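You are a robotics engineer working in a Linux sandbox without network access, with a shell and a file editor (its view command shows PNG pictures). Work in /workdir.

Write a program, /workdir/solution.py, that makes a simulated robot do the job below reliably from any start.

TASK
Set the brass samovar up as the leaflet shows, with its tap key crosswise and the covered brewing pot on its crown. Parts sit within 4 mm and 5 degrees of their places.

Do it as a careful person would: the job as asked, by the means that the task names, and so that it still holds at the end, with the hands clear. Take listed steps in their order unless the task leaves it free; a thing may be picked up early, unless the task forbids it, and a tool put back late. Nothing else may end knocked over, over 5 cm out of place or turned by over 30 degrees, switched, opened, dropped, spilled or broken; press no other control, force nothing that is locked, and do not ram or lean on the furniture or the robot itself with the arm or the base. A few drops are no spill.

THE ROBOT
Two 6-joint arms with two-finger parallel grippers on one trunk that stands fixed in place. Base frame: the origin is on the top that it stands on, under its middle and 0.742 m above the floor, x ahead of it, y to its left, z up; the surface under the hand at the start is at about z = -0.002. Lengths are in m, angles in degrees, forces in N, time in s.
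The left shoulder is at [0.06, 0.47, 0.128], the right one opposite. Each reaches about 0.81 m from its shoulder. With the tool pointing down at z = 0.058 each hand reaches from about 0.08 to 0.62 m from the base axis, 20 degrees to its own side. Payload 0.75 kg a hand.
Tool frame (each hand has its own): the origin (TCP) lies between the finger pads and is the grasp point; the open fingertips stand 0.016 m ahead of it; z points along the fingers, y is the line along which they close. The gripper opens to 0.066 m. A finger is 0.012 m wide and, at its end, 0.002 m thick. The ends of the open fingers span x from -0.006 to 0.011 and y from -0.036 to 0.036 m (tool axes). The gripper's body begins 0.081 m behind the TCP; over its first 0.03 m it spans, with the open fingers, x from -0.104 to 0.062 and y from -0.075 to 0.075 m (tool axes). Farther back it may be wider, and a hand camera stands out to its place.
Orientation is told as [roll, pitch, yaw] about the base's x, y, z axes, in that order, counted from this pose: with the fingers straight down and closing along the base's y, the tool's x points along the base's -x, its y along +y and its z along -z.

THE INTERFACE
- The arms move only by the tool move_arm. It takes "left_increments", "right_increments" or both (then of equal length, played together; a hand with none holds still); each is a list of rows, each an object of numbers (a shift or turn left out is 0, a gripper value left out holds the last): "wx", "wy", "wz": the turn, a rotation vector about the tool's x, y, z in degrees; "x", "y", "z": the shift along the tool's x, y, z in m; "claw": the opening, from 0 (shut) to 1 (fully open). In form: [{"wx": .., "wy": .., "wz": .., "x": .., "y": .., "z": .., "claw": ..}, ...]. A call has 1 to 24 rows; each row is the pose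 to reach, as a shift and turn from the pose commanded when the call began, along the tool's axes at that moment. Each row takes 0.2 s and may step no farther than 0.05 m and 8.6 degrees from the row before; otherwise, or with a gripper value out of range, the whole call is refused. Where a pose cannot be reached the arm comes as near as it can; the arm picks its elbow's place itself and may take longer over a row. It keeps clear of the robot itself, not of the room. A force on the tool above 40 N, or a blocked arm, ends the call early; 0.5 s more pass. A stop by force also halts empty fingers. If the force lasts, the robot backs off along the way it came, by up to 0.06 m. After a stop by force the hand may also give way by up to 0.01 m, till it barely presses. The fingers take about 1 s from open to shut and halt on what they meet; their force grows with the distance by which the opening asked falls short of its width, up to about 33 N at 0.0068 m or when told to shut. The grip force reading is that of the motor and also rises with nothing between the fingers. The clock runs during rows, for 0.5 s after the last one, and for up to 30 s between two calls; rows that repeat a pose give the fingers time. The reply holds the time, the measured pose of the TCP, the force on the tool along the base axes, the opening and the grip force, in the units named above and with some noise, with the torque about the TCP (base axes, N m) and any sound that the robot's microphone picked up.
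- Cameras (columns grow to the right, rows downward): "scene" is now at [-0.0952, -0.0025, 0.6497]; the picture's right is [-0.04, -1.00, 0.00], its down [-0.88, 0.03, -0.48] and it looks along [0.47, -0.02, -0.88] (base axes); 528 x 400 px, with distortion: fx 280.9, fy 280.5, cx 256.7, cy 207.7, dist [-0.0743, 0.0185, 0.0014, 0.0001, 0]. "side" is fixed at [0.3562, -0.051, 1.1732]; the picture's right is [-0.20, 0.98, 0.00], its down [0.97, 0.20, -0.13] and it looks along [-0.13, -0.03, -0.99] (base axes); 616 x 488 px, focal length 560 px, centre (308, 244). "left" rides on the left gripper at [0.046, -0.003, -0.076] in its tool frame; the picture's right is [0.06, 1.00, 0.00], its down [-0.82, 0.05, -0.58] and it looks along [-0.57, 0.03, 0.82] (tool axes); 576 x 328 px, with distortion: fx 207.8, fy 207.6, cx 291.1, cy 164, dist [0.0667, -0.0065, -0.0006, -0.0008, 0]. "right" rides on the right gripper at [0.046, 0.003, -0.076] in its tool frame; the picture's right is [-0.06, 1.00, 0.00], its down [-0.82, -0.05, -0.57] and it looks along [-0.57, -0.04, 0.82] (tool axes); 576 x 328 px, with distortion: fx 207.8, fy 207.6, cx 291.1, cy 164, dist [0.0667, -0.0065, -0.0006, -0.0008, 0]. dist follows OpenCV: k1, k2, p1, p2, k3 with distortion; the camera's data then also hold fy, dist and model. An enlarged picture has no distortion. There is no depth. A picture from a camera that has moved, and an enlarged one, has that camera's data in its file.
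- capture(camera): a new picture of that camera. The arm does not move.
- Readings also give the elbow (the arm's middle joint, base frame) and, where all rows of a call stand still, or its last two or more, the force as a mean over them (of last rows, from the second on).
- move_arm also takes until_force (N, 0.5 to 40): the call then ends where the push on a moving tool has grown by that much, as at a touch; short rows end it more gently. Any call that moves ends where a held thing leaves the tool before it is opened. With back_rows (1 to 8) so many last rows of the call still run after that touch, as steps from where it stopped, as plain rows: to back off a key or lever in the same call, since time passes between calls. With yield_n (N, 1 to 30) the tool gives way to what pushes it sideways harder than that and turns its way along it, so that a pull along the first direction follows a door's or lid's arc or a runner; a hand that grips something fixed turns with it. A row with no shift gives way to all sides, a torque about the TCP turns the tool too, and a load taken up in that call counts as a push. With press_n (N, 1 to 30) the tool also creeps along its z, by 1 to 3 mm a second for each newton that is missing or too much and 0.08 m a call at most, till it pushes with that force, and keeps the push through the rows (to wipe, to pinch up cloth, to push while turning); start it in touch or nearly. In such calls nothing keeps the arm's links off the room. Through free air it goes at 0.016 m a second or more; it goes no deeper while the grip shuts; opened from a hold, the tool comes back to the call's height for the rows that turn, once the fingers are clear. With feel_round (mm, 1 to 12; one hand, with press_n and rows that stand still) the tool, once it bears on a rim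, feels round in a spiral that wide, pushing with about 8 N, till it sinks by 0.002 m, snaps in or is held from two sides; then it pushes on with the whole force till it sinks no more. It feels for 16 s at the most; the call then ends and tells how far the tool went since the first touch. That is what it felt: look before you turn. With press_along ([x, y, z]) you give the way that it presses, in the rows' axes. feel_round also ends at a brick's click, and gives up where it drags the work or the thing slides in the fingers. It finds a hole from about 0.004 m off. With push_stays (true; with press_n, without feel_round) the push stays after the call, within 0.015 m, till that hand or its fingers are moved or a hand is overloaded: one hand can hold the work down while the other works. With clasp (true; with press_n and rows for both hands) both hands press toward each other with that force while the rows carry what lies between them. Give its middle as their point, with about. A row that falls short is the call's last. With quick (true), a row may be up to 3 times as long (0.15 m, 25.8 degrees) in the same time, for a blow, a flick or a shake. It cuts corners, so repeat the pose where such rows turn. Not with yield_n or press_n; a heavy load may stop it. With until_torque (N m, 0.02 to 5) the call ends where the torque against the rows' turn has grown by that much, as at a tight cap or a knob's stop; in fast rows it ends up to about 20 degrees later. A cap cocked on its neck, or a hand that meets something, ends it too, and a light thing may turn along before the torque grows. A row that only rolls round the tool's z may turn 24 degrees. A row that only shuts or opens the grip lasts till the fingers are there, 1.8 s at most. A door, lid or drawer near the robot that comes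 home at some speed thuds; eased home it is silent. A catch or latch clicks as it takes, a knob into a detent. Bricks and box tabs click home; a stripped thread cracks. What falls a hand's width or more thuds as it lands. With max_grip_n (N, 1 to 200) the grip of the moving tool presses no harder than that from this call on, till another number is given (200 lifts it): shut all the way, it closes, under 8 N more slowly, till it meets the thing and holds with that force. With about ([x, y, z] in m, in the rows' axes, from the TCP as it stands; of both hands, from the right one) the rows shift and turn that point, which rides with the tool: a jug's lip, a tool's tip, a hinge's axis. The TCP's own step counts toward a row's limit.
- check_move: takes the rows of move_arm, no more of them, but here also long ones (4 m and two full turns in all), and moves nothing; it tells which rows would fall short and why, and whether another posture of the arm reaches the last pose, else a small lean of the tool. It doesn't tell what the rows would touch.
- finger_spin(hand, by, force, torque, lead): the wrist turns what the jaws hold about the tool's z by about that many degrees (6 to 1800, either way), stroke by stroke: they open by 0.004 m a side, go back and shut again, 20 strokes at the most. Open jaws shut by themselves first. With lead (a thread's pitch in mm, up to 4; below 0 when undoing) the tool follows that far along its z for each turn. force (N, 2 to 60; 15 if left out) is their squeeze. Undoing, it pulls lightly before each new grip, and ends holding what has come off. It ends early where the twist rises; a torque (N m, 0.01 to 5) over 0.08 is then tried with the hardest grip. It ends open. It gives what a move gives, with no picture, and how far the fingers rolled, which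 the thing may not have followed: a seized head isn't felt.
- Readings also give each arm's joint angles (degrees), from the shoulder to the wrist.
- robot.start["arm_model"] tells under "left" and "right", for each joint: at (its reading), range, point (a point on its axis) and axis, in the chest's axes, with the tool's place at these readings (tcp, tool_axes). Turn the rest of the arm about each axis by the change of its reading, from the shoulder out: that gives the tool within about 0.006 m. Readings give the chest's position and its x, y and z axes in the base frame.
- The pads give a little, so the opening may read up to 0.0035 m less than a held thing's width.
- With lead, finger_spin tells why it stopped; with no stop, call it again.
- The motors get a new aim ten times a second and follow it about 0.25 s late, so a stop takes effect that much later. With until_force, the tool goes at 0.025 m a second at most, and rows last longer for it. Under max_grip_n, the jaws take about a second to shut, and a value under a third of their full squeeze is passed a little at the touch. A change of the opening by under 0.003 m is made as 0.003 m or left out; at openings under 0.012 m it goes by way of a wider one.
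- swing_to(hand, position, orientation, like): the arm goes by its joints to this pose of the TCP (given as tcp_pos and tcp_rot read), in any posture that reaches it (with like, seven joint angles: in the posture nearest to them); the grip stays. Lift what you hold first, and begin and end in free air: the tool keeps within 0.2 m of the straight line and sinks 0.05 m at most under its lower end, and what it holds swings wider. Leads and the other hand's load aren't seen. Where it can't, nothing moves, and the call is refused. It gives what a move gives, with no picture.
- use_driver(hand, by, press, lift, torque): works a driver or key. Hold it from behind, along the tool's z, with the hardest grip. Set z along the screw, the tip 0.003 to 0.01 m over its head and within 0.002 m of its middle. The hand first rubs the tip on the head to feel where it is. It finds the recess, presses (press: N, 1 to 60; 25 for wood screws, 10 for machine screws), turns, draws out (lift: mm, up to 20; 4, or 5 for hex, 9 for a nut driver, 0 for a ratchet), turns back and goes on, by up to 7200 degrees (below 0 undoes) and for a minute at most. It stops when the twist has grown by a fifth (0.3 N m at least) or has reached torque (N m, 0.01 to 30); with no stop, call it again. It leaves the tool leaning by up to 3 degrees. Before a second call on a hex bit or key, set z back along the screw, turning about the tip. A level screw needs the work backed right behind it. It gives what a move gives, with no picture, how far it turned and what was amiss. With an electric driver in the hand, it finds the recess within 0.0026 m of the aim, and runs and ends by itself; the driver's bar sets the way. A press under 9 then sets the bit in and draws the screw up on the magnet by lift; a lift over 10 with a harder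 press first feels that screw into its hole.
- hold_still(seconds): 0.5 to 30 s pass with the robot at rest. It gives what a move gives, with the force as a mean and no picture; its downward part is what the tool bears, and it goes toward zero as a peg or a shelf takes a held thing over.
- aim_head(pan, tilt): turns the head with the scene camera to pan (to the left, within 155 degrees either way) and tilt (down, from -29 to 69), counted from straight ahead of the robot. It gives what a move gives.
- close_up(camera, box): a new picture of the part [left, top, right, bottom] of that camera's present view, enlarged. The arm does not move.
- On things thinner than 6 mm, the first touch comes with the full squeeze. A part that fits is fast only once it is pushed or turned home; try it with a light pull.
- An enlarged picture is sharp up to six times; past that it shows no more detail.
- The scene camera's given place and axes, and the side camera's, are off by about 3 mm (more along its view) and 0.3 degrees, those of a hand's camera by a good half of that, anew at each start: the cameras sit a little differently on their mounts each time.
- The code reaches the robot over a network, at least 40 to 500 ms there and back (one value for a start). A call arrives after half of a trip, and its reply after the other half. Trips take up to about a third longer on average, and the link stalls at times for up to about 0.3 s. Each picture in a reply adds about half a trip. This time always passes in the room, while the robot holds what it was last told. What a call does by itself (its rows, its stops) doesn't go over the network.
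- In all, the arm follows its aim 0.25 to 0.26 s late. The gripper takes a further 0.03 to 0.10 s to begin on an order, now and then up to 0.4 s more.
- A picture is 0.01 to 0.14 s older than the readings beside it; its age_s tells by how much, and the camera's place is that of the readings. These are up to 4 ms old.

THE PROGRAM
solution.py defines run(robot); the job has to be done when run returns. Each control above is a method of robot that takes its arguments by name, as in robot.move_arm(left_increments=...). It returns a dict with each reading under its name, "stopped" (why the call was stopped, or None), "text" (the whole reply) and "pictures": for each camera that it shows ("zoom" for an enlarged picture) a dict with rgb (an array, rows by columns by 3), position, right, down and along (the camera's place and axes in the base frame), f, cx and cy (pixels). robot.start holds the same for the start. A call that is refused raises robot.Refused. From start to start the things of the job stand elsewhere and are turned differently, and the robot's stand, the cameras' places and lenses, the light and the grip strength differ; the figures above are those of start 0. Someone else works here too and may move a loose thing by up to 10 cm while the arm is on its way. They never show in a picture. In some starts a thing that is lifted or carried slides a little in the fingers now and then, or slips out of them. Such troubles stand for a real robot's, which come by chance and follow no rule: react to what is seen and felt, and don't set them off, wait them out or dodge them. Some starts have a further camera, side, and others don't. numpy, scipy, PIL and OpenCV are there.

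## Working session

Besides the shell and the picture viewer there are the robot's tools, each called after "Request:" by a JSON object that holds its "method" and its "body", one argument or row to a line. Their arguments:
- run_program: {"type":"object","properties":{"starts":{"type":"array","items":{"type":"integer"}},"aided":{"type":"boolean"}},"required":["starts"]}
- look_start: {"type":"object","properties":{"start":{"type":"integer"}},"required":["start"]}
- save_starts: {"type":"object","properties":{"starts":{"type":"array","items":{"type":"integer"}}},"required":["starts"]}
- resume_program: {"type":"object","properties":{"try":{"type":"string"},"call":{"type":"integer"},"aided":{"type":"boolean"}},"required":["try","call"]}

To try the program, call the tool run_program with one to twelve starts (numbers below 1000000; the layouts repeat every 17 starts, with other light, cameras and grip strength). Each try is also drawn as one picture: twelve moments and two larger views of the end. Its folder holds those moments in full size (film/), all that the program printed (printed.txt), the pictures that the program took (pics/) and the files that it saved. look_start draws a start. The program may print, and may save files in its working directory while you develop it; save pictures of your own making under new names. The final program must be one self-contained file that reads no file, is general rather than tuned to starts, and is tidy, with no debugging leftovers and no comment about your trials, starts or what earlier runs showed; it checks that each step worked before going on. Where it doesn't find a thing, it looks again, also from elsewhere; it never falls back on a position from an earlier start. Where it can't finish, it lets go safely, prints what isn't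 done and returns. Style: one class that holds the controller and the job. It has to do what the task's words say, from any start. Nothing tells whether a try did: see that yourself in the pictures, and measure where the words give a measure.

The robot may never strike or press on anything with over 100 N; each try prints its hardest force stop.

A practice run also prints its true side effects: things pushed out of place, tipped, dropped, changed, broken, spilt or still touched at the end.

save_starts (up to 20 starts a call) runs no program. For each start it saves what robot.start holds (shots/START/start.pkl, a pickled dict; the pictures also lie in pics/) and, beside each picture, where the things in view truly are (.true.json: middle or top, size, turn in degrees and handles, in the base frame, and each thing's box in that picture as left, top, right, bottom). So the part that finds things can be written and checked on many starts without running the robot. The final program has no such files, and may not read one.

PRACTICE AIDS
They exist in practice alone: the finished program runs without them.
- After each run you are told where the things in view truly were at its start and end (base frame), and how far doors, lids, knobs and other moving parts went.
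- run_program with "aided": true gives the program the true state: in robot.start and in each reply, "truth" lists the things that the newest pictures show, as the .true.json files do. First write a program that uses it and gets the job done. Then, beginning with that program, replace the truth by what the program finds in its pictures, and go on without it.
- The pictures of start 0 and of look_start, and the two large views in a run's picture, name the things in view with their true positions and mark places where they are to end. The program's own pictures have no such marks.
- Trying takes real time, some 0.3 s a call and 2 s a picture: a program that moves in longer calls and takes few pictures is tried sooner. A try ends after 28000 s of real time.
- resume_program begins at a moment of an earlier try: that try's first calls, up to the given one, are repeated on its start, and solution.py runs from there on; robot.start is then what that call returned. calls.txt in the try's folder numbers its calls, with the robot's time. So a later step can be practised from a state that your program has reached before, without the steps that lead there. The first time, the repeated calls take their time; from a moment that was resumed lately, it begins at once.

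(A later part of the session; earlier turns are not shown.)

```bash
cd /workdir && cat src/g_find.py && cat src/h_work.py
```

```text
    # ------------------------------------------------------------ finding

    def confirm(self, name, enough=1):
        """Looks for the thing about its supposed pose. If it is gone, it counts as missing."""
        shown, missed = self.look(name, enough=enough)
        if len(missed) > len(shown):
            self.lose(name)

    def lose(self, name):
        self.missing[name] = [self.middle(name)]
        if name != "samovar":
            del self.anchors[name], self.holders[name]

    def check(self, name):
        """Gives up the step under way if the thing is no longer where it was."""
        before = self.corners(name)
        self.confirm(name)
        if name in self.missing or np.linalg.norm(self.corners(name) - before, axis=1).max() > 0.015:
            raise RuntimeError(f"the {name} is no longer where it was")

    def others(self, name):
        """The screens but for the thing and what sits on it."""
        return self.screens(without=[name, *[part for part in PARTS if self.holders.get(part) == name]])

    def examine(self, camera, name, T, spot):
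        """Takes a close look at a sighting and keeps the attitude that suits all cameras best, if it is the thing."""
        points = corners_of(SHAPES[name], T, self.size(name))
        within = 0.015 + 0.15 * SHAPES[name].radius * MM
        views, poses = [self.picture(camera, points + within * unit(points - points.mean(0)))], []
        views[0].screens = self.others(name)
        for _, S in sightings(views[0], name, self.size(name), [spot], within, 50):
            if len(poses) < 4 and all(np.linalg.norm(gap(S, other)[3:]) > 35 * DEG for other in poses):
                poses.append(S)
        known = deepcopy((self.state, self.covariance, self.anchors, self.holders))

        def trial(S):
            self.state, self.covariance, self.anchors, self.holders = deepcopy(known)
            errors = spread(10, 10, upright=name not in PARTS)
            errors[2] = 0.006 * (name != "samovar")
            self.suppose(name, S, errors)
            matches = [max(self.observe(view, name), 0) for view in views]
            shares = [self.share_in_view(view, name) for view in views]
            return np.dot(matches, shares) / max(sum(shares), 0.45)

        matches = [trial(S) for S in poses]
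        self.note("examined", name, camera, spot, matches)
        if max(matches, default=0) > 0.7:
            trial(poses[np.argmax(matches)])
            views += [self.close_up(other, name) for other in self.viewers(name) if other != camera]
            if trial(max((S for S, match in zip(poses, matches) if match > max(matches) - 0.12), key=trial)) > 0.38:
                self.check_turn(name, views)
                return True
        self.state, self.covariance, self.anchors, self.holders = known
        return False

    def scan(self, camera, name, patches):
        """Seeks the thing on the patches of the table that lie about those points. Gives whether it is there."""
        form, found = SHAPES[name], []
        level, margin = self.table() + BOARD / 2 * (name != "samovar"), 0.05 if form.radius < 100 else 0.2
        for x, y, _ in patches:
            middle, label = np.array([x, y, level]), (camera, x, y, margin)
            spots = square(middle, 0.135, 4)
            if label not in self.kept_views:
                if camera == "scene":
                    self.turn_head(middle)
                view = self.posed(self.lenses[camera], camera)
                if len(unscreened(view, spots + margin * Z, self.others(name))) < 2:
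                    continue
                frame = np.vstack([square(middle, 0.18 + margin), square(middle + margin * Z, 0.18)])
                self.kept_views[label] = self.picture(camera, frame)
            view = masked(self.kept_views[label], self.others(name), level + 0.3 * margin)
            found += sightings(view, name, self.size(name), spots, 0.06, 30)
        tried = []
        for score, T in sorted(found, key=lambda sighting: -sighting[0]):
            spot = np.r_[carry(T, form.middle * self.size(name) * MM)[:2], level]
            if score > 0.06 and len(tried) < 3 and all(np.linalg.norm(spot - other) > 0.04 for other in tried):
                tried.append(spot)
                self.turn_head(carry(T, form.middle * MM))
                if self.examine(camera, name, T, spot):
                    return True
        return False

    def scan_seat(self, name):
        """Seeks the part about its seat, onto which it may have fallen. Gives whether it is there."""
        self.suppose(name, self.place(name), spread(3, 5) * [1, 1, 1, 1, 1, 7], holder="samovar")
        shown, missed = self.look(name, enough=len(CAMERAS))
        if len(shown) < 2 + len(missed):
            self.lose(name)
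        return name in self.anchors

    def searches(self, name, thorough):
        """Yields for one search after another whether it has found the thing.

        They go from where it was to the whole table, then to its seat, and last hold a hand's camera over each patch.
        """
        near, cameras = self.missing[name], sorted(self.lenses, key=CAMERAS.index)
        yield from (self.scan(camera, name, near) for camera in cameras)
        self.park(*HANDS)
        yield from (self.scan(camera, name, PATCHES) for camera in cameras)
        if not thorough:
            return
        yield name in PARTS and self.scan_seat(name)
        for patch, hand in product([*near, *PATCHES], HANDS):
            if self.hover(hand, patch):
                yield self.scan(hand, name, [patch])
                yield self.scan("scene", name, near or [self.arms[hand].shoulder + 0.25 * X])
                self.park(hand)

    def locate(self, name, needed=True):
        """Sees the thing where it was, or else finds it anew."""
        if name in self.anchors and name not in self.missing:
            self.confirm(name, enough=1 + needed)
        if name in self.missing:
            if any(self.searches(name, thorough=needed)):
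                self.note("found", name)
                del self.missing[name]
            elif needed:
                raise RuntimeError(f"the {name} is nowhere to be seen")
            elif name not in PARTS:
                del self.missing[name]

    # ------------------------------------------------------------ planning

    def lifted(self, name, T, poses):
        """Where the tool goes from those poses to free the part that is at T: up, or back and up if it lies."""
        if T[2, 2] < 0.7:
            return raised(backed(poses, 0.04), 0.012)
        return raised(poses, HOVER + PARTS[name].entry * MM * (np.linalg.norm(gap(T, self.seat(name))[:3]) < 0.04))

    def efforts(self, name, T, turning):
        """What it takes to be at the part's grasps, behind them and above them, when it is at T.

        The costs go by the part's further turn about its axis (if turning), the hand, and the grasp's heading and tilt.
        """
        options, count = grasps(name, round(self.size(), 2)), len(HEADINGS)
        poses, costs = grasp_poses(name, T, self.size()), np.full((count, len(HANDS), *options.costs.shape), np.inf)
        poses = np.array([poses, backed(poses, 0.03), backed(poses, STAND_OFF), self.lifted(name, T, poses)])
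        for h, (hand, arm) in enumerate(self.arms.items()):
            postures = joints_for(arm, poses)
            strains = np.where(np.ptp(postures, axis=0).max(-1) < 50 * DEG, strain(arm, postures).sum(0) / 2, np.inf)
            room = self.room(hand, without=(name,))

            @lru_cache(None)
            def effort(i, j, opening):
                total = strains[i, j]
                for q in postures[:, i, j]:
                    total += crowding(self.clearance(hand, q, opening, room)) / 2 if total < np.inf else 0
                return total

            for step, (i, j) in product(range(count if turning else 1), np.argwhere(np.isfinite(options.costs))):
                costs[step, h, i, j] = options.costs[i, j] + effort((i + step) % count, j, options.openings[i, j])
        return costs

    def plan(self, name, aside):
        """Chooses the hand and the grasp, and where the part goes next: to its seat or to a spot, and with what turn.

        If no one grasp serves both here and at the seat, the part is first put where it can be grasped anew.
        """
        part, holder = PARTS[name], self.holders[name]
        seat = self.efforts(name, self.seat(name), turning=True)
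        seat[:, :, grasps(name, round(self.size(), 2)).low] = np.inf
        right = np.arange(len(HEADINGS)) % (len(HEADINGS) // part.turns) == 0
        if holder in HANDS:
            here = np.full(seat.shape[1:], np.inf)
            here[(HANDS.index(holder), *self.present_grasp(name))] = 0
        else:
            here = self.efforts(name, self.where(name), turning=False)[0] + self.misgivings[name]

        def best_way(spot, there):
            onward = np.minimum((there + seat[right].min(0)).min((1, 2, 3)) + 3, np.inf if spot is None else 100)
            costs = here + there + np.where(right & (spot is None), 0, onward)[:, None, None, None]
            step, hand, *grasp = np.unravel_index(costs.argmin(), costs.shape)
            return costs.min(), HANDS[hand], tuple(grasp), spot, HEADINGS[step]

        ways = [best_way(None, seat + (np.inf if aside else 0))]
        spots = self.free_spots(name)
        while min(way[0] for way in ways) > here.min() + 14 + 0.3 * len(ways):
            if (spot := next(spots, None)) is None:
                break
            ways.append(best_way(spot, self.efforts(name, spot, turning=spot[2, 2] > 0.99 or part.turns > 2)))
        cost, *way = min(ways, key=lambda way: way[0])
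        self.note("plan", name, cost, way)
        if cost == np.inf:
            raise RuntimeError(f"no hand can move the {name}")
        return way

    def present_grasp(self, name):
        """The grasp that is most like the way in which the part now lies in the fingers."""
        options, T = grasps(name, round(self.size(), 2)), inverse(self.where(name)) @ self.where(self.holders[name])
        unlike = (((options.poses - T) * [1, 1, 1, 30]) ** 2).sum((2, 3))
        return np.unravel_index(np.where(np.isfinite(options.costs), unlike, np.inf).argmin(), unlike.shape)

    def bare_places(self, name):
        """Yields points about which the table or a board is seen to be bare and level, the roomiest first."""
        radius = SHAPES[name].radius * MM + 0.02
        places = square(np.array([0.28, 0, self.table()]), 0.36, 25)
        places = places[abs(places[:, 0] - 0.28) < 0.2]
        things = np.vstack([corners_of(*screen) for screen in self.screens((), [name])])
        room = KDTree(things[things[:, 2] < 0.25, :2]).query(places[:, :2])[0]
        disc = square(np.zeros(3), radius, 15)
        disc = 0.65 * disc[np.linalg.norm(disc, axis=1) <= radius]
        while room.max() > radius:
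            place = places[room.argmax()]
            self.turn_head(place)
            cameras = [camera for camera, view in self.lenses.items()
                       if len(unscreened(self.posed(view, camera), place + disc, view.screens)) == len(disc)]
            bare = False
            for camera in sorted(cameras, key=CAMERAS.index)[:1]:
                view = self.picture(camera, place + 1.5 * disc)
                bare, wooden = surface(view, project(view, place + disc))
                if bare:
                    yield place + wooden * BOARD * Z
            room[np.linalg.norm(places - place, axis=1) < (0.12 if bare else 0.04)] = 0

    def free_spots(self, name):
        """Yields poses in which the part can be put down: upright, and tilted too unless it stands upright now."""
        tilt = PARTS[name].lies * DEG
        lying = self.holders[name] in HANDS or self.where(name)[2, 2] < 0.7
        turns = [np.eye(3)] + [about(2, yaw) @ turn(X * tilt) for yaw in HEADINGS[::3] if lying and tilt]
        for place in self.bare_places(name):
            yield from (resting(name, R, place, self.size()) for R in turns)

    # ------------------------------------------------------------ handling

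    def holds(self, hand, name):
        widths = np.array(PARTS[name].grips)[:, 1] * self.size()
        return ((self.opening(hand) > 0.75 * widths - 2.5) & (self.opening(hand) < 1.15 * widths + 4)).any()

    def watch(self, hand, name, errors, enough=2):
        """Sees that the hand still has the part, and how it lies in the fingers. Gives whether it shows."""
        near = np.linalg.norm(self.where(name)[:3, 3] - self.seat(name)[:3, 3]) < 0.12
        below = [thing for thing in dict.fromkeys((PARTS[name].on, "samovar")) if near and thing in self.anchors]
        if not self.holds(hand, name):
            raise RuntimeError(f"the {name} has left the fingers")
        for wider in (errors, spread(10, 25)):
            self.widen(name, wider)
            shown, missed = self.look(name, *below, first=hand, enough=enough)
            if len(shown) >= max(len(missed), 1):
                return True
        return False

    def sight(self, hand, name):
        """Makes sure that the hand's own camera shows the part where the hand is about to take it."""
        before = self.middle(name)
        if self.observe(self.close_up(hand, name), name, widely=True) <= 0:
            self.check(name)
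            self.widen(hand + " arm", JOINT_ERRORS / 2)
            if self.observe(self.close_up(hand, name), name, widely=True) <= 0:
                raise RuntimeError(f"the {hand} hand's camera does not show the {name}")
        if np.linalg.norm(self.middle(name) - before) > 0.015:
            raise RuntimeError(f"the {name} is no longer where it was")

    def pick(self, hand, name, grasp):
        def aim(back):
            return backed(grasp_poses(name, self.where(name), self.size())[grasp], back)

        self.misgivings[name][HANDS.index(hand), grasp[0], max(grasp[1] - 1, 0):grasp[1] + 2] += 2
        self.travel(hand, aim(STAND_OFF), watched=["samovar", name])
        self.sight(hand, name)
        self.ways_out[hand] = aim(STAND_OFF)
        self.grip(hand, grasps(name, round(self.size(), 2)).openings[grasp])
        self.glide(hand, aim(0.03))
        self.sight(hand, name)
        self.trim(hand, aim(0.03), 0.0015)
        above = 0.005 * (self.where(name)[2, 2] < 0.7)
        self.glide(hand, raised(aim(0), above), pace=0.006)
        self.trim(hand, raised(aim(0), above), 0.0015)
        if above:
            self.glide(hand, aim(0), pace=0.002)
        if np.linalg.norm(gap(aim(0), self.where(hand))[:3]) > 0.006:
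            raise RuntimeError(f"the {hand} hand does not get to the {name}")
        self.grip(hand, 0)
        self.note("gripped", name, hand, aim(0))
        if not self.holds(hand, name):
            raise RuntimeError(f"the {hand} hand has missed the {name}")
        self.suppose(name, self.where(name), spread(2, 3), holder=hand)
        self.ways_out[hand] = self.lifted(name, self.where(name), self.where(hand))
        self.misgivings[name][:] = 0
        self.glide(hand, self.ways_out[hand], pace=0.008)
        del self.ways_out[hand]
        self.watch(hand, name, spread(1, 2))

    def lower(self, hand, depth):
        """Lowers the hand till something bears it: lightly at that depth, more firmly before. Gives the way lost."""
        start, asked, lost = self.where(hand)[2, 3], 0.0, 0.0
        while lost < (0.002 if asked - lost > depth - 0.002 else PRESS) and asked < depth + 2 * PRESS:
            step = float(np.clip(depth + 0.003 - asked, 0.003, 0.013))
            self.glide(hand, raised(self.where(hand), -step), pace=0.003)
            asked += step
            lost = asked - (start - self.where(hand)[2, 3])
            self.note("lower", asked, asked - lost, depth)
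        return lost

    def put(self, hand, name, spot, turn_by):
        """Puts the part down with that turn, on the spot or else on its seat, and lets go of it."""
        entry = PARTS[name].entry * self.size() * MM if spot is None else 0.01
        bearers = list(dict.fromkeys(("samovar", PARTS[name].on))) if spot is None else []

        def goal():
            return (self.seat(name) if spot is None else spot) @ pose(about(2, turn_by))

        def aim(height):
            return raised(goal(), height) @ inverse(self.where(name)) @ self.where(hand)

        def see(errors, enough=2):
            for thing in bearers[:1]:
                self.check(thing)
            if not self.watch(hand, name, errors, enough) and spot is None:
                raise RuntimeError(f"the {name} does not show in the {hand} hand")

        self.travel(hand, aim(entry + HOVER), watched=["samovar"])
        see(spread(1.5, 3), enough=3)
        if np.linalg.norm(gap(goal(), self.where(name))[3:]) > 15 * DEG:
            raise RuntimeError(f"the {name} has turned in the fingers")
        self.ways_out[hand] = aim(entry + HOVER)
        self.glide(hand, aim(entry + 0.016))
        see(spread(0.5, 1))
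        self.glide(hand, aim(entry + 0.005), pace=0.004)
        see(spread(0.3, 0.5))
        self.trim(hand, aim(entry + 0.004), 0.0009)
        self.note("entry", name, gap(self.where(name), goal()))
        lost = self.lower(hand, (self.where(name) - goal())[2, 3])
        self.jostled(*bearers)
        self.note("down", name, gap(self.where(name), goal()))
        see(spread(1.5, 3))
        error = gap(goal(), self.where(name))
        self.note("seen", name, -error)
        if spot is None and (abs(error[2]) > 0.003 or np.hypot(*error[3:5]) > 5 * DEG):
            raise RuntimeError(f"the {name} does not go down to its seat")
        if lost > 0.005:
            self.glide(hand, raised(self.where(hand), lost - 0.003), past_friction=False)
        self.suppose(name, self.where(name), spread(2.5, 3), holder="samovar" if spot is None else None)
        self.ways_out[hand] = backed(self.where(hand), STAND_OFF)
        self.get_clear()
        self.jostled(*bearers)
        self.look(name, *reversed(bearers), first=hand, enough=2)
        self.note("released", name, gap(self.where(name), goal()))

    def jostled(self, *names):
        for name in names:
            self.widen(name, spread(0.6, 0.5, upright=name == "samovar"))

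    def get_clear(self):
        """Notes what the hands have lost, and takes them out of the work the way they came, the empty ones open."""
        for hand in HANDS:
            if name := self.held(hand):
                self.grip(hand, 0)
                if not self.holds(hand, name):
                    self.lose(name)
            if hand in self.ways_out:
                way_out = self.ways_out.pop(hand)
                if not self.held(hand):
                    self.grip(hand, min(self.opening(hand) + 19, OPEN))
                self.glide(hand, way_out, pace=0.008)

    # ------------------------------------------------------------ the whole

    def sits(self, name):
        """Whether the part was seen in its place. The demand eases towards the task's own as it is seated anew."""
        if self.holders.get(name) != "samovar" or np.diag(self.covariance)[SLOTS[name]][:3].min() > (2 * MM) ** 2:
            return False
        length, turn_by = self.misfit(name)
        ease = np.clip((self.seatings[name] - 2) / 2, 0, 1)
        return length < np.interp(ease, (0, 1), (PARTS[name].slack, 3.6)) * MM and turn_by < (3 + 1.5 * ease) * DEG

    def review(self):
        """Looks at the parts on the samovar in their order. Gives the first part that does not sit in its place.

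        The pot hides the crown, and shows by its own place that the crown is still under it.
        """
        self.check("samovar")
        for name in PARTS:
            covered = name == "crown" and self.holders.get("pot") == "samovar"
            for enough in (0 if covered else 2, len(CAMERAS)):
                if enough and self.holders.get(name) == "samovar":
                    self.confirm(name, enough)
                if self.sits(name):
                    break
            else:
                return name
            self.seatings[name] = 4
        return None

    def step(self, stuck):
        """Moves one part onward, or aside if it is in the way or its hand is stuck. Gives whether there was any."""
        held = next(filter(None, map(self.held, HANDS)), None)
        self.locate("samovar")
        self.park(*[hand for hand in HANDS if not self.held(hand)])
        due = self.review()
        if due is None:
            return False
        later = list(PARTS)[list(PARTS).index(due):]
        name = held or [due, *[part for part in later if due != "key" and self.holders.get(part) == "samovar"]][-1]
        for thing in THINGS[1:]:
            if not self.holders.get(thing):
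                self.locate(thing, needed=thing == name)
        if self.sits(due):
            return True
        hand, grasp, spot, turn_by = self.plan(name, aside=name != due or bool(held and stuck))
        if not held:
            self.pick(hand, name, grasp)
        self.put(hand, name, spot, turn_by)
        self.seatings[name] = self.seatings[name] + 1 if spot is None else 0
        return True

    def forget(self):
        """Doubts what is known of the arms and of the things on the table, so that all of it is found anew."""
        for hand in HANDS:
            self.widen(hand + " arm", JOINT_ERRORS / 2)
        for name in [name for name in self.anchors if not self.holders[name]]:
            self.lose(name)

    def finish(self):
        """Puts down what a hand still holds, and takes both hands away from the work."""
        self.get_clear()
        for name in filter(None, map(self.held, HANDS)):
            hand, _, spot, turn_by = self.plan(name, aside=True)
            self.put(hand, name, spot, turn_by)
        self.park(*HANDS)

    def run(self):
        self.calibrate()
        setbacks = 0
        for _ in range(60):
            try:
                self.get_clear()
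                if setbacks > 11 or not self.step(stuck=setbacks > 2):
                    break
                setbacks = 0
            except (RuntimeError, self.robot.Refused) as setback:
                print(f"Setback: {setback}.")
                setbacks += 1
                if setbacks % 4 == 0:
                    self.forget()
        for _ in range(3):
            try:
                self.finish()
                break
            except (RuntimeError, self.robot.Refused) as setback:
                print(f"The hands are not clear: {setback}.")
        undone = [name for name in PARTS if not self.sits(name)]
        print(f"Not in place: {', '.join(undone)}." if undone else "The samovar is set up.")
```

```bash
cd /workdir && cat src/e_task.py && cat src/f_job.py && cat seatdrop.py && cat mk.sh
```

```text
# ---------------------------------------------------------------- the parts

HANDS = ("left", "right")
HEADINGS, TILTS = np.arange(0, 360, 15) * DEG, np.arange(-170, 181, 10) * DEG
PAD = np.array([3.3, 0, 10]) * MM
OPEN = 66
STAND_OFF = 0.07
HOVER = 0.04
PRESS = 0.009

# In the leaflet's order, in mm at the nominal size. seat: the part's place in the samovar's frame. on: what guides
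# it there. follows: by what share it goes with that guide's play. entry: how far above its seat the guide begins.
# slack: how far off its seat it is left. turns: in how many ways it fits. lies: a tilt in which it may be laid down.
# grips: the height at which it is held and its width there. The key has one for its plate's faces, one for its
# plate's edges and one for its stem; the cover has one for its knob and one for its rim.
PARTS = dict(
    key=SimpleNamespace(seat=(0, -108, 68), on="samovar", entry=22, slack=3, turns=2, lies=101,
                        grips=[(43, 5), (43, 30), (13, 11)]),
    lid=SimpleNamespace(seat=(0, 0, 173), on="samovar", entry=36, slack=3, turns=2, lies=0, grips=[(29, 53)]),
    crown=SimpleNamespace(seat=(0, 0, 208), on="samovar", entry=18, slack=3, turns=24, lies=84, grips=[(15, 52)]),
    pot=SimpleNamespace(seat=(0, 0, 243), on="crown", follows=0.3, entry=7, slack=2, turns=1, lies=0,
                        grips=[(62.5, 49)]),
    cover=SimpleNamespace(seat=(0, 0, 302), on="pot", follows=0.6, entry=7, slack=3, turns=24, lies=55,
                          grips=[(23, 15), (8.5, 51)]))
THINGS = ("samovar", "leaflet", "lid", "pot", "crown", "cover", "key", "peg")
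BOARD = 0.009
PATCHES = np.array(list(product((0.1, 0.44), (0, 0.38, -0.38), [0])))


def crowding(clearance):
    return (0.006 / clearance) ** 2 + 0.01 / clearance if clearance > 0.0025 else np.inf


@lru_cache(None)
def grasps(name, size):
    """The part's grasps by heading and tilt: the tool's poses in its frame, the openings in mm, and costs."""
    grips = np.array(PARTS[name].grips) * size
    heights, widths = grips[np.tile([0, 2, 2, 2, 2, 2, 1, 2, 2, 2, 2, 2], 2) % len(grips)].T
    poses = np.tile(np.eye(4), (len(HEADINGS), len(TILTS), 1, 1))
    poses[..., :3, :3] = tilted(HEADINGS[:, None], TILTS[None])
    poses[..., :3, 3] = heights[:, None, None] * MM * Z - poses[..., :3, :3] @ PAD
    openings, low = np.minimum(widths + 17, OPEN).astype(int), heights < max(heights)
    costs, points = np.full(poses.shape[:2], np.inf), corners_of(SHAPES[name], np.eye(4), size)
    for i, j in np.ndindex(costs.shape):
        hand = hand_shape(openings[i])
        gaps = [distance(hand, backed(poses[i, j], back), points, 0.02) for back in (0, 0.012, 0.025)]
        costs[i, j] = 0.4 * crowding(min(gaps)) + (widths[i] > min(widths)) + 2 * low[i]
    return SimpleNamespace(poses=poses, openings=np.tile(openings[:, None], len(TILTS)), costs=costs, low=low)


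def grasp_poses(name, T, size):
    """The tool's poses at the grasps of the part at T, raised where the fingertips would touch what it rests on."""
    options = grasps(name, round(size, 2))
    poses = T @ options.poses
    up = poses[..., 2, :3]
    lowest = up @ [3.3, 0, 15.5] - 4.7 * abs(up[..., 0]) - options.openings / 2 * abs(up[..., 1])
    tips = poses[..., 2, 3] + lowest * MM
    poses[..., 2, 3] += np.clip(corners_of(SHAPES[name], T, size)[:, 2].min() + 0.001 - tips, 0, 0.0035)
    return poses


@lru_cache(None)
def wrapping(name, size):
    """A full-size block around the part."""
    directions = unit([d for d in product((-1, 0, 1), repeat=3) if any(d)])
    hull = SHAPES[name].hull * size
    return SimpleNamespace(blocks=[np.c_[directions, -(hull @ directions.T).max(0)]], hull=hull[::10],
                           middle=SHAPES[name].middle * size, radius=SHAPES[name].radius * size)


def resting(name, R, spot, size):
    """The thing's pose when it is turned by R and has its middle above that spot of the table."""
    form = SHAPES[name]
    middle, lowest = R @ form.middle, (form.hull @ R[2]).min()
    if name == "samovar":
        lowest = 0
    return pose(R, spot - np.array([middle[0], middle[1], lowest]) * size * MM)


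@lru_cache(None)
def attitudes(name):
    """The turns in which the thing may rest."""
    around = range(0, 360, 30)
    rests = dict(samovar={0: range(0, 360, 20)}, leaflet={0: range(-130, -49, 8)}, lid={0: range(0, 180, 20)},
                 key={0: range(0, 180, 20), 101: range(0, 360, 12)}, crown={0: [0], 84: around, 180: [0]},
                 pot={0: range(0, 360, 20), 55: around, 90: around, 125: around, 180: [0]}, peg={0: [0]},
                 cover={0: [0], 25: range(0, 360, 45), 135: around})
    return [about(2, yaw * DEG) @ turn(X * tilt * DEG) for tilt, yaws in rests[name].items() for yaw in yaws]


def sightings(view, name, size, spots, within, radius):
    """Poses in which the view may show the thing resting near those spots, with their scores, the likeliest first."""
    form, eye, found = SHAPES[name], view.T[:3, 3], []
    for spot, R in product(spots, attitudes(name)):
        T = resting(name, R, spot, size)
        share = inside(view, project(view, corners_of(form, T, size)[::20])).mean()
        if share > 0.4:
            score, S = best_shift(view, form, T, size, within, radius)
            ray = carry(S, form.middle * size * MM) - eye
            found.append((score * share, nudged(S, np.r_[ray * (T[2, 3] - S[2, 3]) / min(ray[2], -1e-3), 0, 0, 0])))
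    return sorted(found, key=lambda sighting: -sighting[0])


def square(middle, half, count=2):
    """A level grid of points that reaches so far from the middle."""
    return middle + np.array(list(product(np.linspace(-half, half, count), np.linspace(-half, half, count), [0])))


# ---------------------------------------------------------------- the job

# The estimate holds six numbers for each of these: the error of a pose, or the offsets of an arm's joints.
CAMERAS = ("scene", "side", *HANDS)
SLOTS = {name: slice(6 * i, 6 * i + 6) for i, name in enumerate(
    [*THINGS, "fingers", *[camera + " camera" for camera in CAMERAS], *[hand + " arm" for hand in HANDS]])}
SIZE = 6 * len(SLOTS)
JOINT_ERRORS = np.array([0.8, 0.7, 0.7, 2.5, 2.5, 2.5]) * DEG
JOINT_DRIFT = np.array([0.04, 0.05, 0.05, 0.15, 0.15, 0.15]) * DEG


def spread(shift, turn_by, upright=False):
    """Expected errors of a pose in mm and degrees; an upright thing keeps its height and does not tilt."""
    return np.r_[[shift * MM] * 3, [turn_by * DEG] * 3] * ([1, 1, 0, 0, 0, 1] if upright else 1)


class SamovarJob:
    """Sets the samovar up. A step that goes wrong raises RuntimeError, and is begun anew from what is then seen."""

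    def __init__(self, robot):
        self.robot, self.reading, self.q = robot, {}, {}
        self.arms = {hand: make_arm(hand, robot.start) for hand in HANDS}
        self.anchors, self.holders, self.ways_out = {}, {}, {}
        self.lenses, self.mounts, self.casts, self.kept_views = {}, {}, {}, {}
        self.misgivings = {name: np.zeros((len(HANDS), len(HEADINGS), len(TILTS))) for name in PARTS}
        self.seatings = dict.fromkeys(PARTS, 0)
        self.missing = {name: [] for name in THINGS}
        errors = np.zeros(SIZE + 1)
        errors[SIZE], errors[SLOTS["samovar"]][2] = 0.05, 0.005
        for camera in CAMERAS:
            errors[SLOTS[camera + " camera"]] = spread(2, 0.2) if camera in HANDS else spread(4, 0.35)
        for hand in HANDS:
            errors[SLOTS[hand + " arm"]] = JOINT_ERRORS
        self.state, self.covariance = np.zeros(SIZE + 1), np.diag(errors ** 2)
        self.take_in(robot.start)

    # ------------------------------------------------------------ what is known

    def take_in(self, reply):
        self.reading.update(reply)
        for hand, arm in self.arms.items():
            R = Rotation.from_euler("xyz", self.reading[hand + "_tcp_rot"], degrees=True).as_matrix() @ TOOL_DOWN
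            q = joints_for(arm, pose(R, self.reading[hand + "_tcp_pos"]))
            moved = abs(q - self.q.get(hand, q)).max()
            self.widen(hand + " arm", JOINT_DRIFT * np.sqrt(min(moved / 0.3, 1)))
            self.q[hand] = q
        for camera, picture in (reply.get("pictures") or {}).items():
            if camera in CAMERAS:
                self.lenses[camera] = lens(picture)
                self.mounts[camera] = self.mounted(camera, self.lenses[camera].T)
        return reply

    def mounted(self, camera, T):
        return inverse(tool_pose(self.arms[camera], self.q[camera])) @ T if camera in HANDS else T

    def widen(self, slot, errors):
        self.covariance[SLOTS[slot], SLOTS[slot]] += np.diag(np.square(errors))

    def where(self, name, state=None):
        """The true pose of a hand's tool or of a thing, as far as it is known."""
        state = self.state if state is None else state
        if name in HANDS:
            return tool_pose(self.arms[name], self.q[name] + state[SLOTS[name + " arm"]])
        T = nudged(self.anchors[name], state[SLOTS[name]])
        return self.where(self.holders[name], state) @ T if self.holders[name] else T

    def eye(self, camera, state=None):
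        state = self.state if state is None else state
        T = self.mounts[camera] @ nudged(np.eye(4), state[SLOTS[camera + " camera"]])
        return self.where(camera, state) @ T if camera in HANDS else T

    def size(self, name="samovar"):
        return 1.0 if name in ("leaflet", "fingers") else 1 + self.state[SIZE]

    def corners(self, name):
        return corners_of(SHAPES[name], self.where(name), self.size(name))

    def middle(self, name):
        return carry(self.where(name), SHAPES[name].middle * self.size(name) * MM)

    def table(self):
        return self.where("samovar")[2, 3] if "samovar" in self.anchors else -0.003

    def suppose(self, name, T, errors, holder=None):
        """Takes the thing to be at T within those errors, and to move with its holder from now on."""
        if name != "samovar":
            self.covariance[SLOTS[name]] = self.covariance[:, SLOTS[name]] = 0
        self.anchors[name], self.holders[name] = inverse(self.where(holder)) @ T if holder else T, holder
        self.state[SLOTS[name]] = 0
        self.widen(name, errors)

    def held(self, hand):
        return next((name for name in PARTS if self.holders.get(name) == hand), None)

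    def opening(self, hand):
        return round(self.reading[hand + "_grip_width"] / MM)

    def place(self, name):
        """The pose in which the part belongs on the samovar."""
        return self.where("samovar") @ pose(None, np.array(PARTS[name].seat) * self.size() * MM)

    def seat(self, name):
        """The part's place, shifted some way towards the part that guides it, for that has play of its own."""
        part, T = PARTS[name], self.place(name)
        if self.holders.get(part.on) != "samovar":
            return T
        below = self.where(part.on) @ pose(None, (part.seat[2] - PARTS[part.on].seat[2]) * self.size() * MM * Z)
        return nudged(T, np.r_[below[:3, 3] - T[:3, 3], turn_of(swing(T[:3, 2], below[:3, 2]))] * part.follows)

    def misfit(self, name):
        """How far the part is from its place, as a length and an angle."""
        part, T = PARTS[name], inverse(self.place(name)) @ self.where(name)
        twist = wrap(heading(T[:3, 0]), 2 * np.pi / part.turns) if part.turns < 3 else 0
        return np.linalg.norm(T[:3, 3]), np.hypot(angle(T[:3, 2], Z), twist)

    def bodies(self, hand, q=None, opening=None):
        """The arm's shapes with their poses, at its present or at other true joint angles."""
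        q = self.q[hand] + self.state[SLOTS[hand + " arm"]] if q is None else q
        forms = SHAPES["upper_arm"], SHAPES["forearm"], hand_shape(self.opening(hand) if opening is None else opening)
        return list(zip(forms, links(self.arms[hand], q)))

    def screens(self, hands=HANDS, without=()):
        """All that is known to stand in the room, each as (shape, pose, size)."""
        return ([(SHAPES["stand"], np.eye(4), 1.0)] + [(*body, 1.0) for hand in hands for body in self.bodies(hand)]
                + [(SHAPES[name], self.where(name), self.size(name)) for name in self.anchors if name not in without])

    # ------------------------------------------------------------ seeing

    def posed(self, view, camera):
        view.camera, view.T, view.screens = camera, self.eye(camera), self.screens()
        view.cast = self.casts.get(camera, 0.0)
        return view

    def turn_head(self, point):
        """Turns the head to the point, if the scene camera rides on it and has the point near its picture's rim."""
        view = self.posed(self.lenses["scene"], "scene")
        if "head pan, tilt" in self.reading and not inside(view, project(view, point), margin=0.15 * view.size[1]):
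            ray = point - view.T[:3, 3]
            tilt = np.arctan2(-ray[2], np.hypot(*ray[:2]))
            self.take_in(self.robot.aim_head(pan=heading(ray) / DEG, tilt=float(np.clip(tilt / DEG, 0, 68))))
            self.take_in(self.robot.capture(camera="scene"))
            self.widen("scene camera", spread(0.3, 0.05))

    def picture(self, camera, points):
        """A new picture of the points, enlarged as far as they allow."""
        frame = box_around(self.posed(self.lenses[camera], camera), points)
        view = make_view(self.take_in(self.robot.close_up(camera=camera, box=frame))["pictures"]["zoom"])
        self.mounts[camera] = self.mounted(camera, view.T)
        return self.posed(view, camera)

    def doubt(self, camera, name):
        """How the thing's pose and size, as that camera sees them, go with the estimate, and their covariance."""
        eye, T, radius = self.eye(camera), self.where(name), SHAPES[name].radius
        slopes = np.zeros((7, SIZE + 1))
        slopes[6, SIZE] = name not in ("leaflet", "fingers")
        for i in np.flatnonzero(np.diag(self.covariance)[:SIZE]):
            state = self.state + 1e-4 * (np.arange(SIZE + 1) == i)
            slopes[:6, i] = gap(eye @ inverse(self.eye(camera, state)) @ self.where(name, state), T) / 1e-4
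        flaw = 2 if name in ("leaflet", "peg") else 0.25
        flaws = np.r_[spread(flaw, flaw / radius / DEG), 0.8 * flaw / radius]
        return slopes, slopes @ self.covariance @ slopes.T + np.diag(flaws ** 2)

    def best_fit(self, view, name):
        """The fit of the thing in the view that suits both the picture and the estimate best."""
        T, size = self.where(name), self.size(name)
        slopes, doubt = self.doubt(view.camera, name)
        options = fits(view, SHAPES[name], T, size, doubt)
        least = np.interp(widest(doubt[:3, :3]), (0.002, 0.006), (0.55, 0.65))
        for found in options:
            noise = np.linalg.inv(found.information + np.diag(np.r_[spread(50, 60), 0.5] ** -2))
            found.surprise = np.r_[gap(found.T, T), found.size - size] + noise @ found.pull
            found.slopes, found.weights = slopes, np.linalg.inv(doubt + noise)
            found.odd = found.surprise @ found.weights @ found.surprise
< truncated lines 284-332 >
...period)

        @lru_cache(None)
        def score(a):
            return sum(support(view, SHAPES[name], T @ pose(about(2, a)), self.size()) for view in views)

        if name in self.missing or score(0) < max(map(score, turns[5::11])) + 15:
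            best = max(turns, key=score)
            self.note("     scanned", name, best / DEG, score(best) - score(0))
            if score(best) > max(map(score, turns[[0, 1, -1]])) + (3 if name in self.missing else 15):
                self.note("TURNED", name, best / DEG, score(best) - score(0))
                errors = spread(2, 3, upright=name not in PARTS)
                self.suppose(name, T @ pose(about(2, best)), errors, self.holders[name])
                for view in views:
                    self.observe(view, name)

    def note(self, *arguments):
        pass

    def share_in_view(self, view, name):
        """The share of the thing's lines that show in the view."""
        thing = SHAPES[name], self.where(name), self.size(name)
        bare = SimpleNamespace(T=view.T, f=np.ones(2), c=np.full(2, 1e6), size=np.full(2, 2e6), screens=[])
        return len(shown_lines(view, *thing, most=300)[0]) / max(len(shown_lines(bare, *thing, most=300)[0]), 1)

    def viewers(self, name, first=None):
        """The cameras that have the thing in view, each with the share of it that shows, in the order of their use."""
        shares = {camera: self.share_in_view(self.posed(view, camera), name) for camera, view in self.lenses.items()}
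        order = sorted(shares, key=lambda camera: 0.3 * (camera in HANDS) - shares[camera] - 2 * (camera == first))
        return {camera: shares[camera] for camera in order if shares[camera] > 0.2}

    def close_up(self, camera, name, *neighbours):
        """A picture of the thing with room for its doubt, and with what is near it of its neighbours."""
        middle, points = self.middle(name), self.corners(name)[::7]
        for others in map(self.corners, neighbours):
            points = np.vstack([points, others[np.linalg.norm(others - middle, axis=1) < 0.2][::7]])
        margin = 0.012 + 2.5 * widest(self.doubt(camera, name)[1][:3, :3])
        return self.picture(camera, points + margin * unit(points - middle))

    def look(self, name, *neighbours, first=None, enough=1):
        """Looks at the thing and its neighbours with one camera after another, till enough have shown it.

        Gives the views that showed it, and those that should have done so but did not.
        """
        self.turn_head(self.middle(name))
        shown, missed = [], []
        for camera, share in self.viewers(name, first).items():
            if len(shown) < enough:
                view = self.close_up(camera, name, *neighbours)
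                for other in reversed(neighbours):
                    if self.share_in_view(view, other) > (0.1 if other == "samovar" else 0.3):
                        self.observe(view, other)
                verdict = self.observe(view, name, widely=share > 0.4)
                if verdict > 0:
                    shown.append(view)
                elif verdict < 0 and share > 0.4:
                    missed.append(view)
        self.check_turn(name, shown)
        return shown, missed

    def calibrate(self):
        """Finds each hand camera's place against its own fingers, and each camera's colour cast from the table."""
        spots = np.array(list(product(np.arange(0, 0.56, 0.03), np.arange(-0.45, 0.46, 0.03), [0])))
        for camera, picture in self.robot.start["pictures"].items():
            view = self.posed(make_view(picture), camera)
            columns, rows = project(view, spots[unscreened(view, spots, view.screens)]).astype(int).T
            colours = view.log[rows, columns] if len(rows) > 30 else view.log.reshape(-1, 3)
            light = colours.mean(1) >= np.percentile(colours.mean(1), 30)
            self.casts[camera] = np.percentile(warmth(colours[light]), 30)
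            if camera in HANDS and self.opening(camera) >= OPEN - 1:
                self.suppose("fingers", self.where(camera), spread(0.2, 0.1), holder=camera)
                self.observe(view, "fingers")
                del self.anchors["fingers"]

    # ------------------------------------------------------------ moving

    def move(self, hand, rows, **options):
        self.kept_views.clear()
        reply = self.take_in(self.robot.move_arm(**{hand + "_increments": rows}, **options))
        if reply["stopped"]:
            raise RuntimeError(f"the {hand} arm was stopped ({reply['stopped']})")

    def grip(self, hand, opening):
        self.move(hand, [{"claw": opening / OPEN}])

    def command(self, hand, commands):
        """Shifts the arm's command as from the first of these joint angles through all the others."""
        origin, *poses = tool_pose(self.arms[hand], commands)
        steps = [gap(inverse(origin) @ T, np.eye(4)) / [1, 1, 1, DEG, DEG, DEG] for T in poses]
        self.move(hand, [dict(zip(("x", "y", "z", "wx", "wy", "wz"), step.tolist())) for step in steps])

    def follow(self, hand, path, past_friction=True):
        """Runs the arm through these true joint angles."""
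        arm, path = self.arms[hand], [q - self.state[SLOTS[hand + " arm"]] for q in path]
        while path:
            mark = self.q[hand]
            commands = [mark + lag(arm, mark, arm.slack)]
            while path and len(commands) < 20:
                q = path.pop(0)
                moving = (abs(q - mark) > 0.05 * DEG) & past_friction
                arm.slack, mark = np.where(moving, np.sign(q - mark), arm.slack), np.where(moving, q, mark)
                commands += list(between(arm, commands[-1], q + lag(arm, q, arm.slack), 0.047, 8 * DEG))
            self.command(hand, commands)

    def glide(self, hand, T, pace=0.012, past_friction=True):
        """Moves the tool to T along a straight line, by about pace in a row."""
        arm, start = self.arms[hand], self.where(hand)
        step = gap(T, start)
        count = int(np.linalg.norm(step * [1, 1, 1, 0.17, 0.17, 0.17]) / pace) + 1
        path = joints_for(arm, np.array([nudged(start, step * (i + 1) / count) for i in range(count)]))
        if not ((path > arm.low - 6 * DEG) & (path < arm.high + 6 * DEG)).all():
            raise RuntimeError(f"the {hand} arm cannot reach")
        self.follow(hand, path, past_friction)

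    def trim(self, hand, T, within):
        """Corrects the tool's place with the three big joints till it is that near to T, or twice that in height.

        If the tool does not follow, it has met something, and the push is taken back.
        """
        arm, lost = self.arms[hand], np.zeros(3)
        for _ in range(8):
            error, q = gap(T, self.where(hand))[:3], self.q[hand]
            if np.linalg.norm(error * [1, 1, 0.5]) < within:
                break
            places = tool_pose(arm, q + 1e-4 * np.eye(4, 6, -1))[:, :3, 3]
            step = np.r_[np.linalg.solve((places[1:] - places[0]).T / 1e-4, error), 0, 0, 0]
            before, arm.slack = arm.slack, np.where(abs(step) > 0.04 * DEG, np.sign(step), arm.slack)
            self.command(hand, np.linspace(q, q + step + 0.7 * FRICTION * (arm.slack - before), 6))
            left = gap(T, self.where(hand))[:3]
            lost = (lost + left) * (np.linalg.norm(left - error) < 0.3 * np.linalg.norm(error))
            self.note("     trim", error / MM, lost / MM, self.reading[hand + "_contact_force"])
            if np.linalg.norm(lost) > 0.007:
                self.note("BLOCKED")
                self.glide(hand, pose(None, -lost) @ self.where(hand), past_friction=False)
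                break

    def room(self, hand, without=()):
        """What this hand must keep clear of: points, and the corners of the space over the table."""
        others = [other for other in HANDS if other != hand]
        points = np.vstack([corners_of(*screen) for screen in self.screens(others, (self.held(hand), *without))])
        points = points[np.unique(np.round(points / 0.004), axis=0, return_index=True)[1]]
        floor = self.table() + 0.01 if "samovar" in self.anchors else 0.24
        return SimpleNamespace(points=points, low=np.array([-0.25, -0.7, floor]),
                               high=np.array([max(points[:, 0].max() + 0.02, 0.58), 0.7, 1.0]))

    def clearance(self, hand, q, opening, room, load=()):
        """How near the arm comes to anything at these true joint angles; load holds shapes in the tool's frame."""
        upper, fore, (form, tool) = self.bodies(hand, q, opening)
        carried = [(form, tool)] + [(shape, tool @ T) for shape, T in load]
        own = np.vstack([corners_of(*upper), corners_of(*fore)[fore[0].hull[:, 2] < 200]])
        corners = np.vstack([corners_of(*body) for body in carried])
        corners[:len(form.hull), 2] += 0.018 * (form.hull[:, 2] > -20)
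        return min(*[distance(*body, room.points) for body in (upper, fore, *carried)], distance(form, tool, own),
                   (corners - room.low).min(), (room.high - corners).min())

    def stations(self, hand, q):
        """Postures above this one, from which the arm may swing over to elsewhere."""
        arm, T = self.arms[hand], tool_pose(self.arms[hand], q)
        inward = -unit((T[:3, 3] - arm.shoulder) * [1, 1, 0])
        options = joints_for(arm, np.array([pose(None, up * Z + pull * inward) @ T for up, pull in
                                            product((0.06, 0.12, 0.19, 0.26, 0.33), (0, 0.07, 0.15))]))
        folded = np.array([[q[0] / DEG, -20, 85, 0, bend, 0] for bend in (60, 100)]) * DEG
        return [q, *options[np.isfinite(strain(arm, options))], *folded]

    def route(self, hand, T):
        """A free way to T in three legs: up, over and down. It passes above the samovar's height where it can."""
        arm, room, name, opening = self.arms[hand], self.room(hand), self.held(hand), self.opening(hand)
        start, goal = self.q[hand] + self.state[SLOTS[hand + " arm"]], joints_for(arm, T)
        if not np.isfinite(goal).all():
            raise RuntimeError(f"the {hand} arm cannot reach")
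        load = [(wrapping(name, round(self.size(), 2)), inverse(self.where(hand)) @ self.where(name))] if name else []
        least = min(0.015, *[self.clearance(hand, q, opening, room, load) - 0.002 for q in (start, goal)])
        centre = self.where("samovar")[:2, 3] if "samovar" in self.anchors else np.array([0.3, 0])
        near = np.linalg.norm(room.points[:, :2] - centre, axis=1) < 0.03
        height = max(0.24, room.points[near, 2].max(initial=0)) + 0.04 + (PARTS[name].grips[0][0] * MM if name else 0)
        ups, downs = self.stations(hand, start), self.stations(hand, goal)
        nodes = ups + downs

        @lru_cache(None)
        def length(a, b):
            p = tool_pose(arm, np.linspace(nodes[a], nodes[b], 12))[:, :3, 3]
            low = np.clip((height - p[1:, 2]) / 0.05, 0, 1) * (np.linalg.norm(p[1:, :2] - centre, axis=1) < 0.33)
            steps, turning = np.diff(p, axis=0), abs(nodes[a] - nodes[b]).max()
            return (np.linalg.norm(steps, axis=1) + 4 * low * np.hypot(*steps.T[:2])).sum() + 0.05 * turning

        @lru_cache(None)
        def risk(a, b):
            total = 0.0
            for q in between(arm, nodes[a], nodes[b], 0.025, 8 * DEG) if a != b else ():
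                free = self.clearance(hand, q, opening, room, load)
                if free < min(least, 0.005):
                    return np.inf
                total += 0.08 * max(1 - free / 0.05, 0) ** 2 + max(least - free, 0) / MM
            return total

        ways = [[(0, a), (a, b), (b, len(ups))] for a in range(len(ups)) for b in range(len(ups), len(nodes))]
        best, lowest = None, np.inf
        for cost, way in sorted((sum(length(*leg) for leg in way), way) for way in ways):
            for leg in way[::2] + way[1:2]:
                cost += risk(*leg) if cost < lowest else 0
            if cost < lowest:
                best, lowest = way, cost
        if best is None:
            raise RuntimeError(f"the {hand} arm finds no free way")
        return [list(between(arm, nodes[a], nodes[b], 0.028, 6 * DEG)) if a != b else [] for a, b in best]

    def travel(self, hand, T, watched=()):
        """Takes the hand through free air to T. Before it goes down, it sees that the watched things have stayed."""
        up, over, down = self.route(hand, T)
        self.follow(hand, up + over)
        for name in watched if down else ():
            self.check(name)
        self.follow(hand, down)

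    def park(self, *hands):
        """Puts the hands beside the work, with their cameras facing the middle of the table."""
        for hand in hands:
            side = np.sign(self.arms[hand].shoulder[1])
            T = pose(tilted(-side * 75 * DEG, 25 * DEG), (0.24, side * 0.43, 0.35))
            if np.linalg.norm(gap(T, self.where(hand)) * [1, 1, 1, 0.2, 0.2, 0.2]) > 0.04:
                self.travel(hand, T)
            if not self.held(hand) and self.opening(hand) < OPEN - 1:
                self.grip(hand, OPEN)

    def hover(self, hand, point):
        """Holds the hand's camera high over the point. Gives whether it can."""
        arm, room = self.arms[hand], self.room(hand)
        poses = np.array([pose(tilted(facing, tilt * DEG), point * [1, 1, 0]) @ pose(None, (0.05, 0, -0.37))
                          for facing, tilt in product(HEADINGS, range(0, 41, 10))])
        postures = joints_for(arm, poses)
        costs = strain(arm, postures)
        for i in np.flatnonzero(costs < np.inf):
            costs[i] += crowding(self.clearance(hand, postures[i], OPEN, room) - 0.03)
        if min(costs) < np.inf:
            self.travel(hand, poses[np.argmin(costs)])
        return min(costs) < np.inf
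def _lower(s,hand,depth):
    name=s.held(hand); s.dropped=getattr(s,'dropped',set())
    if name not in s.dropped and np.linalg.norm(gap(s.where(name),s.seat(name))[:3])<.06:
        s.dropped.add(name); s.glide(hand,raised(s.where(hand),min(0,.012-depth))@pose(None),pace=.003)
        log('DROP',name,s.stamp()); s.grip(hand,min(66,s.opening(hand)+15)); s.glide(hand,s.ways_out[hand]); raise RuntimeError('dev drop')
    return SamovarJob.lower(s,hand,depth)
Dev.lower=_lower
_plan=Dev.plan
def _p(s,name,aside):
    if not s.holders[name]:
        keep=deepcopy((s.state,s.covariance,s.anchors,s.holders,s.missing)); s.lose(name)
        log('EMPTYSEAT',name,s.scan_seat(name)); s.state,s.covariance,s.anchors,s.holders,s.missing=keep
    return _plan(s,name,aside)
Dev.plan=_p
cd /workdir
if [ "$1" = final ]; then cat src/*.py | python -c "
import re,sys
s=sys.stdin.read().replace('    def note(self, *arguments):\n        pass\n\n','')
sys.stdout.write(re.sub(r'(?m)^ *self\.note\(.*\n','',s))" > solution.py; else cat src/[a-h]_*.py dev_base.py dev1.py $@ > solution.py; fi
python -c "import ast;ast.parse(open('solution.py').read())"
```

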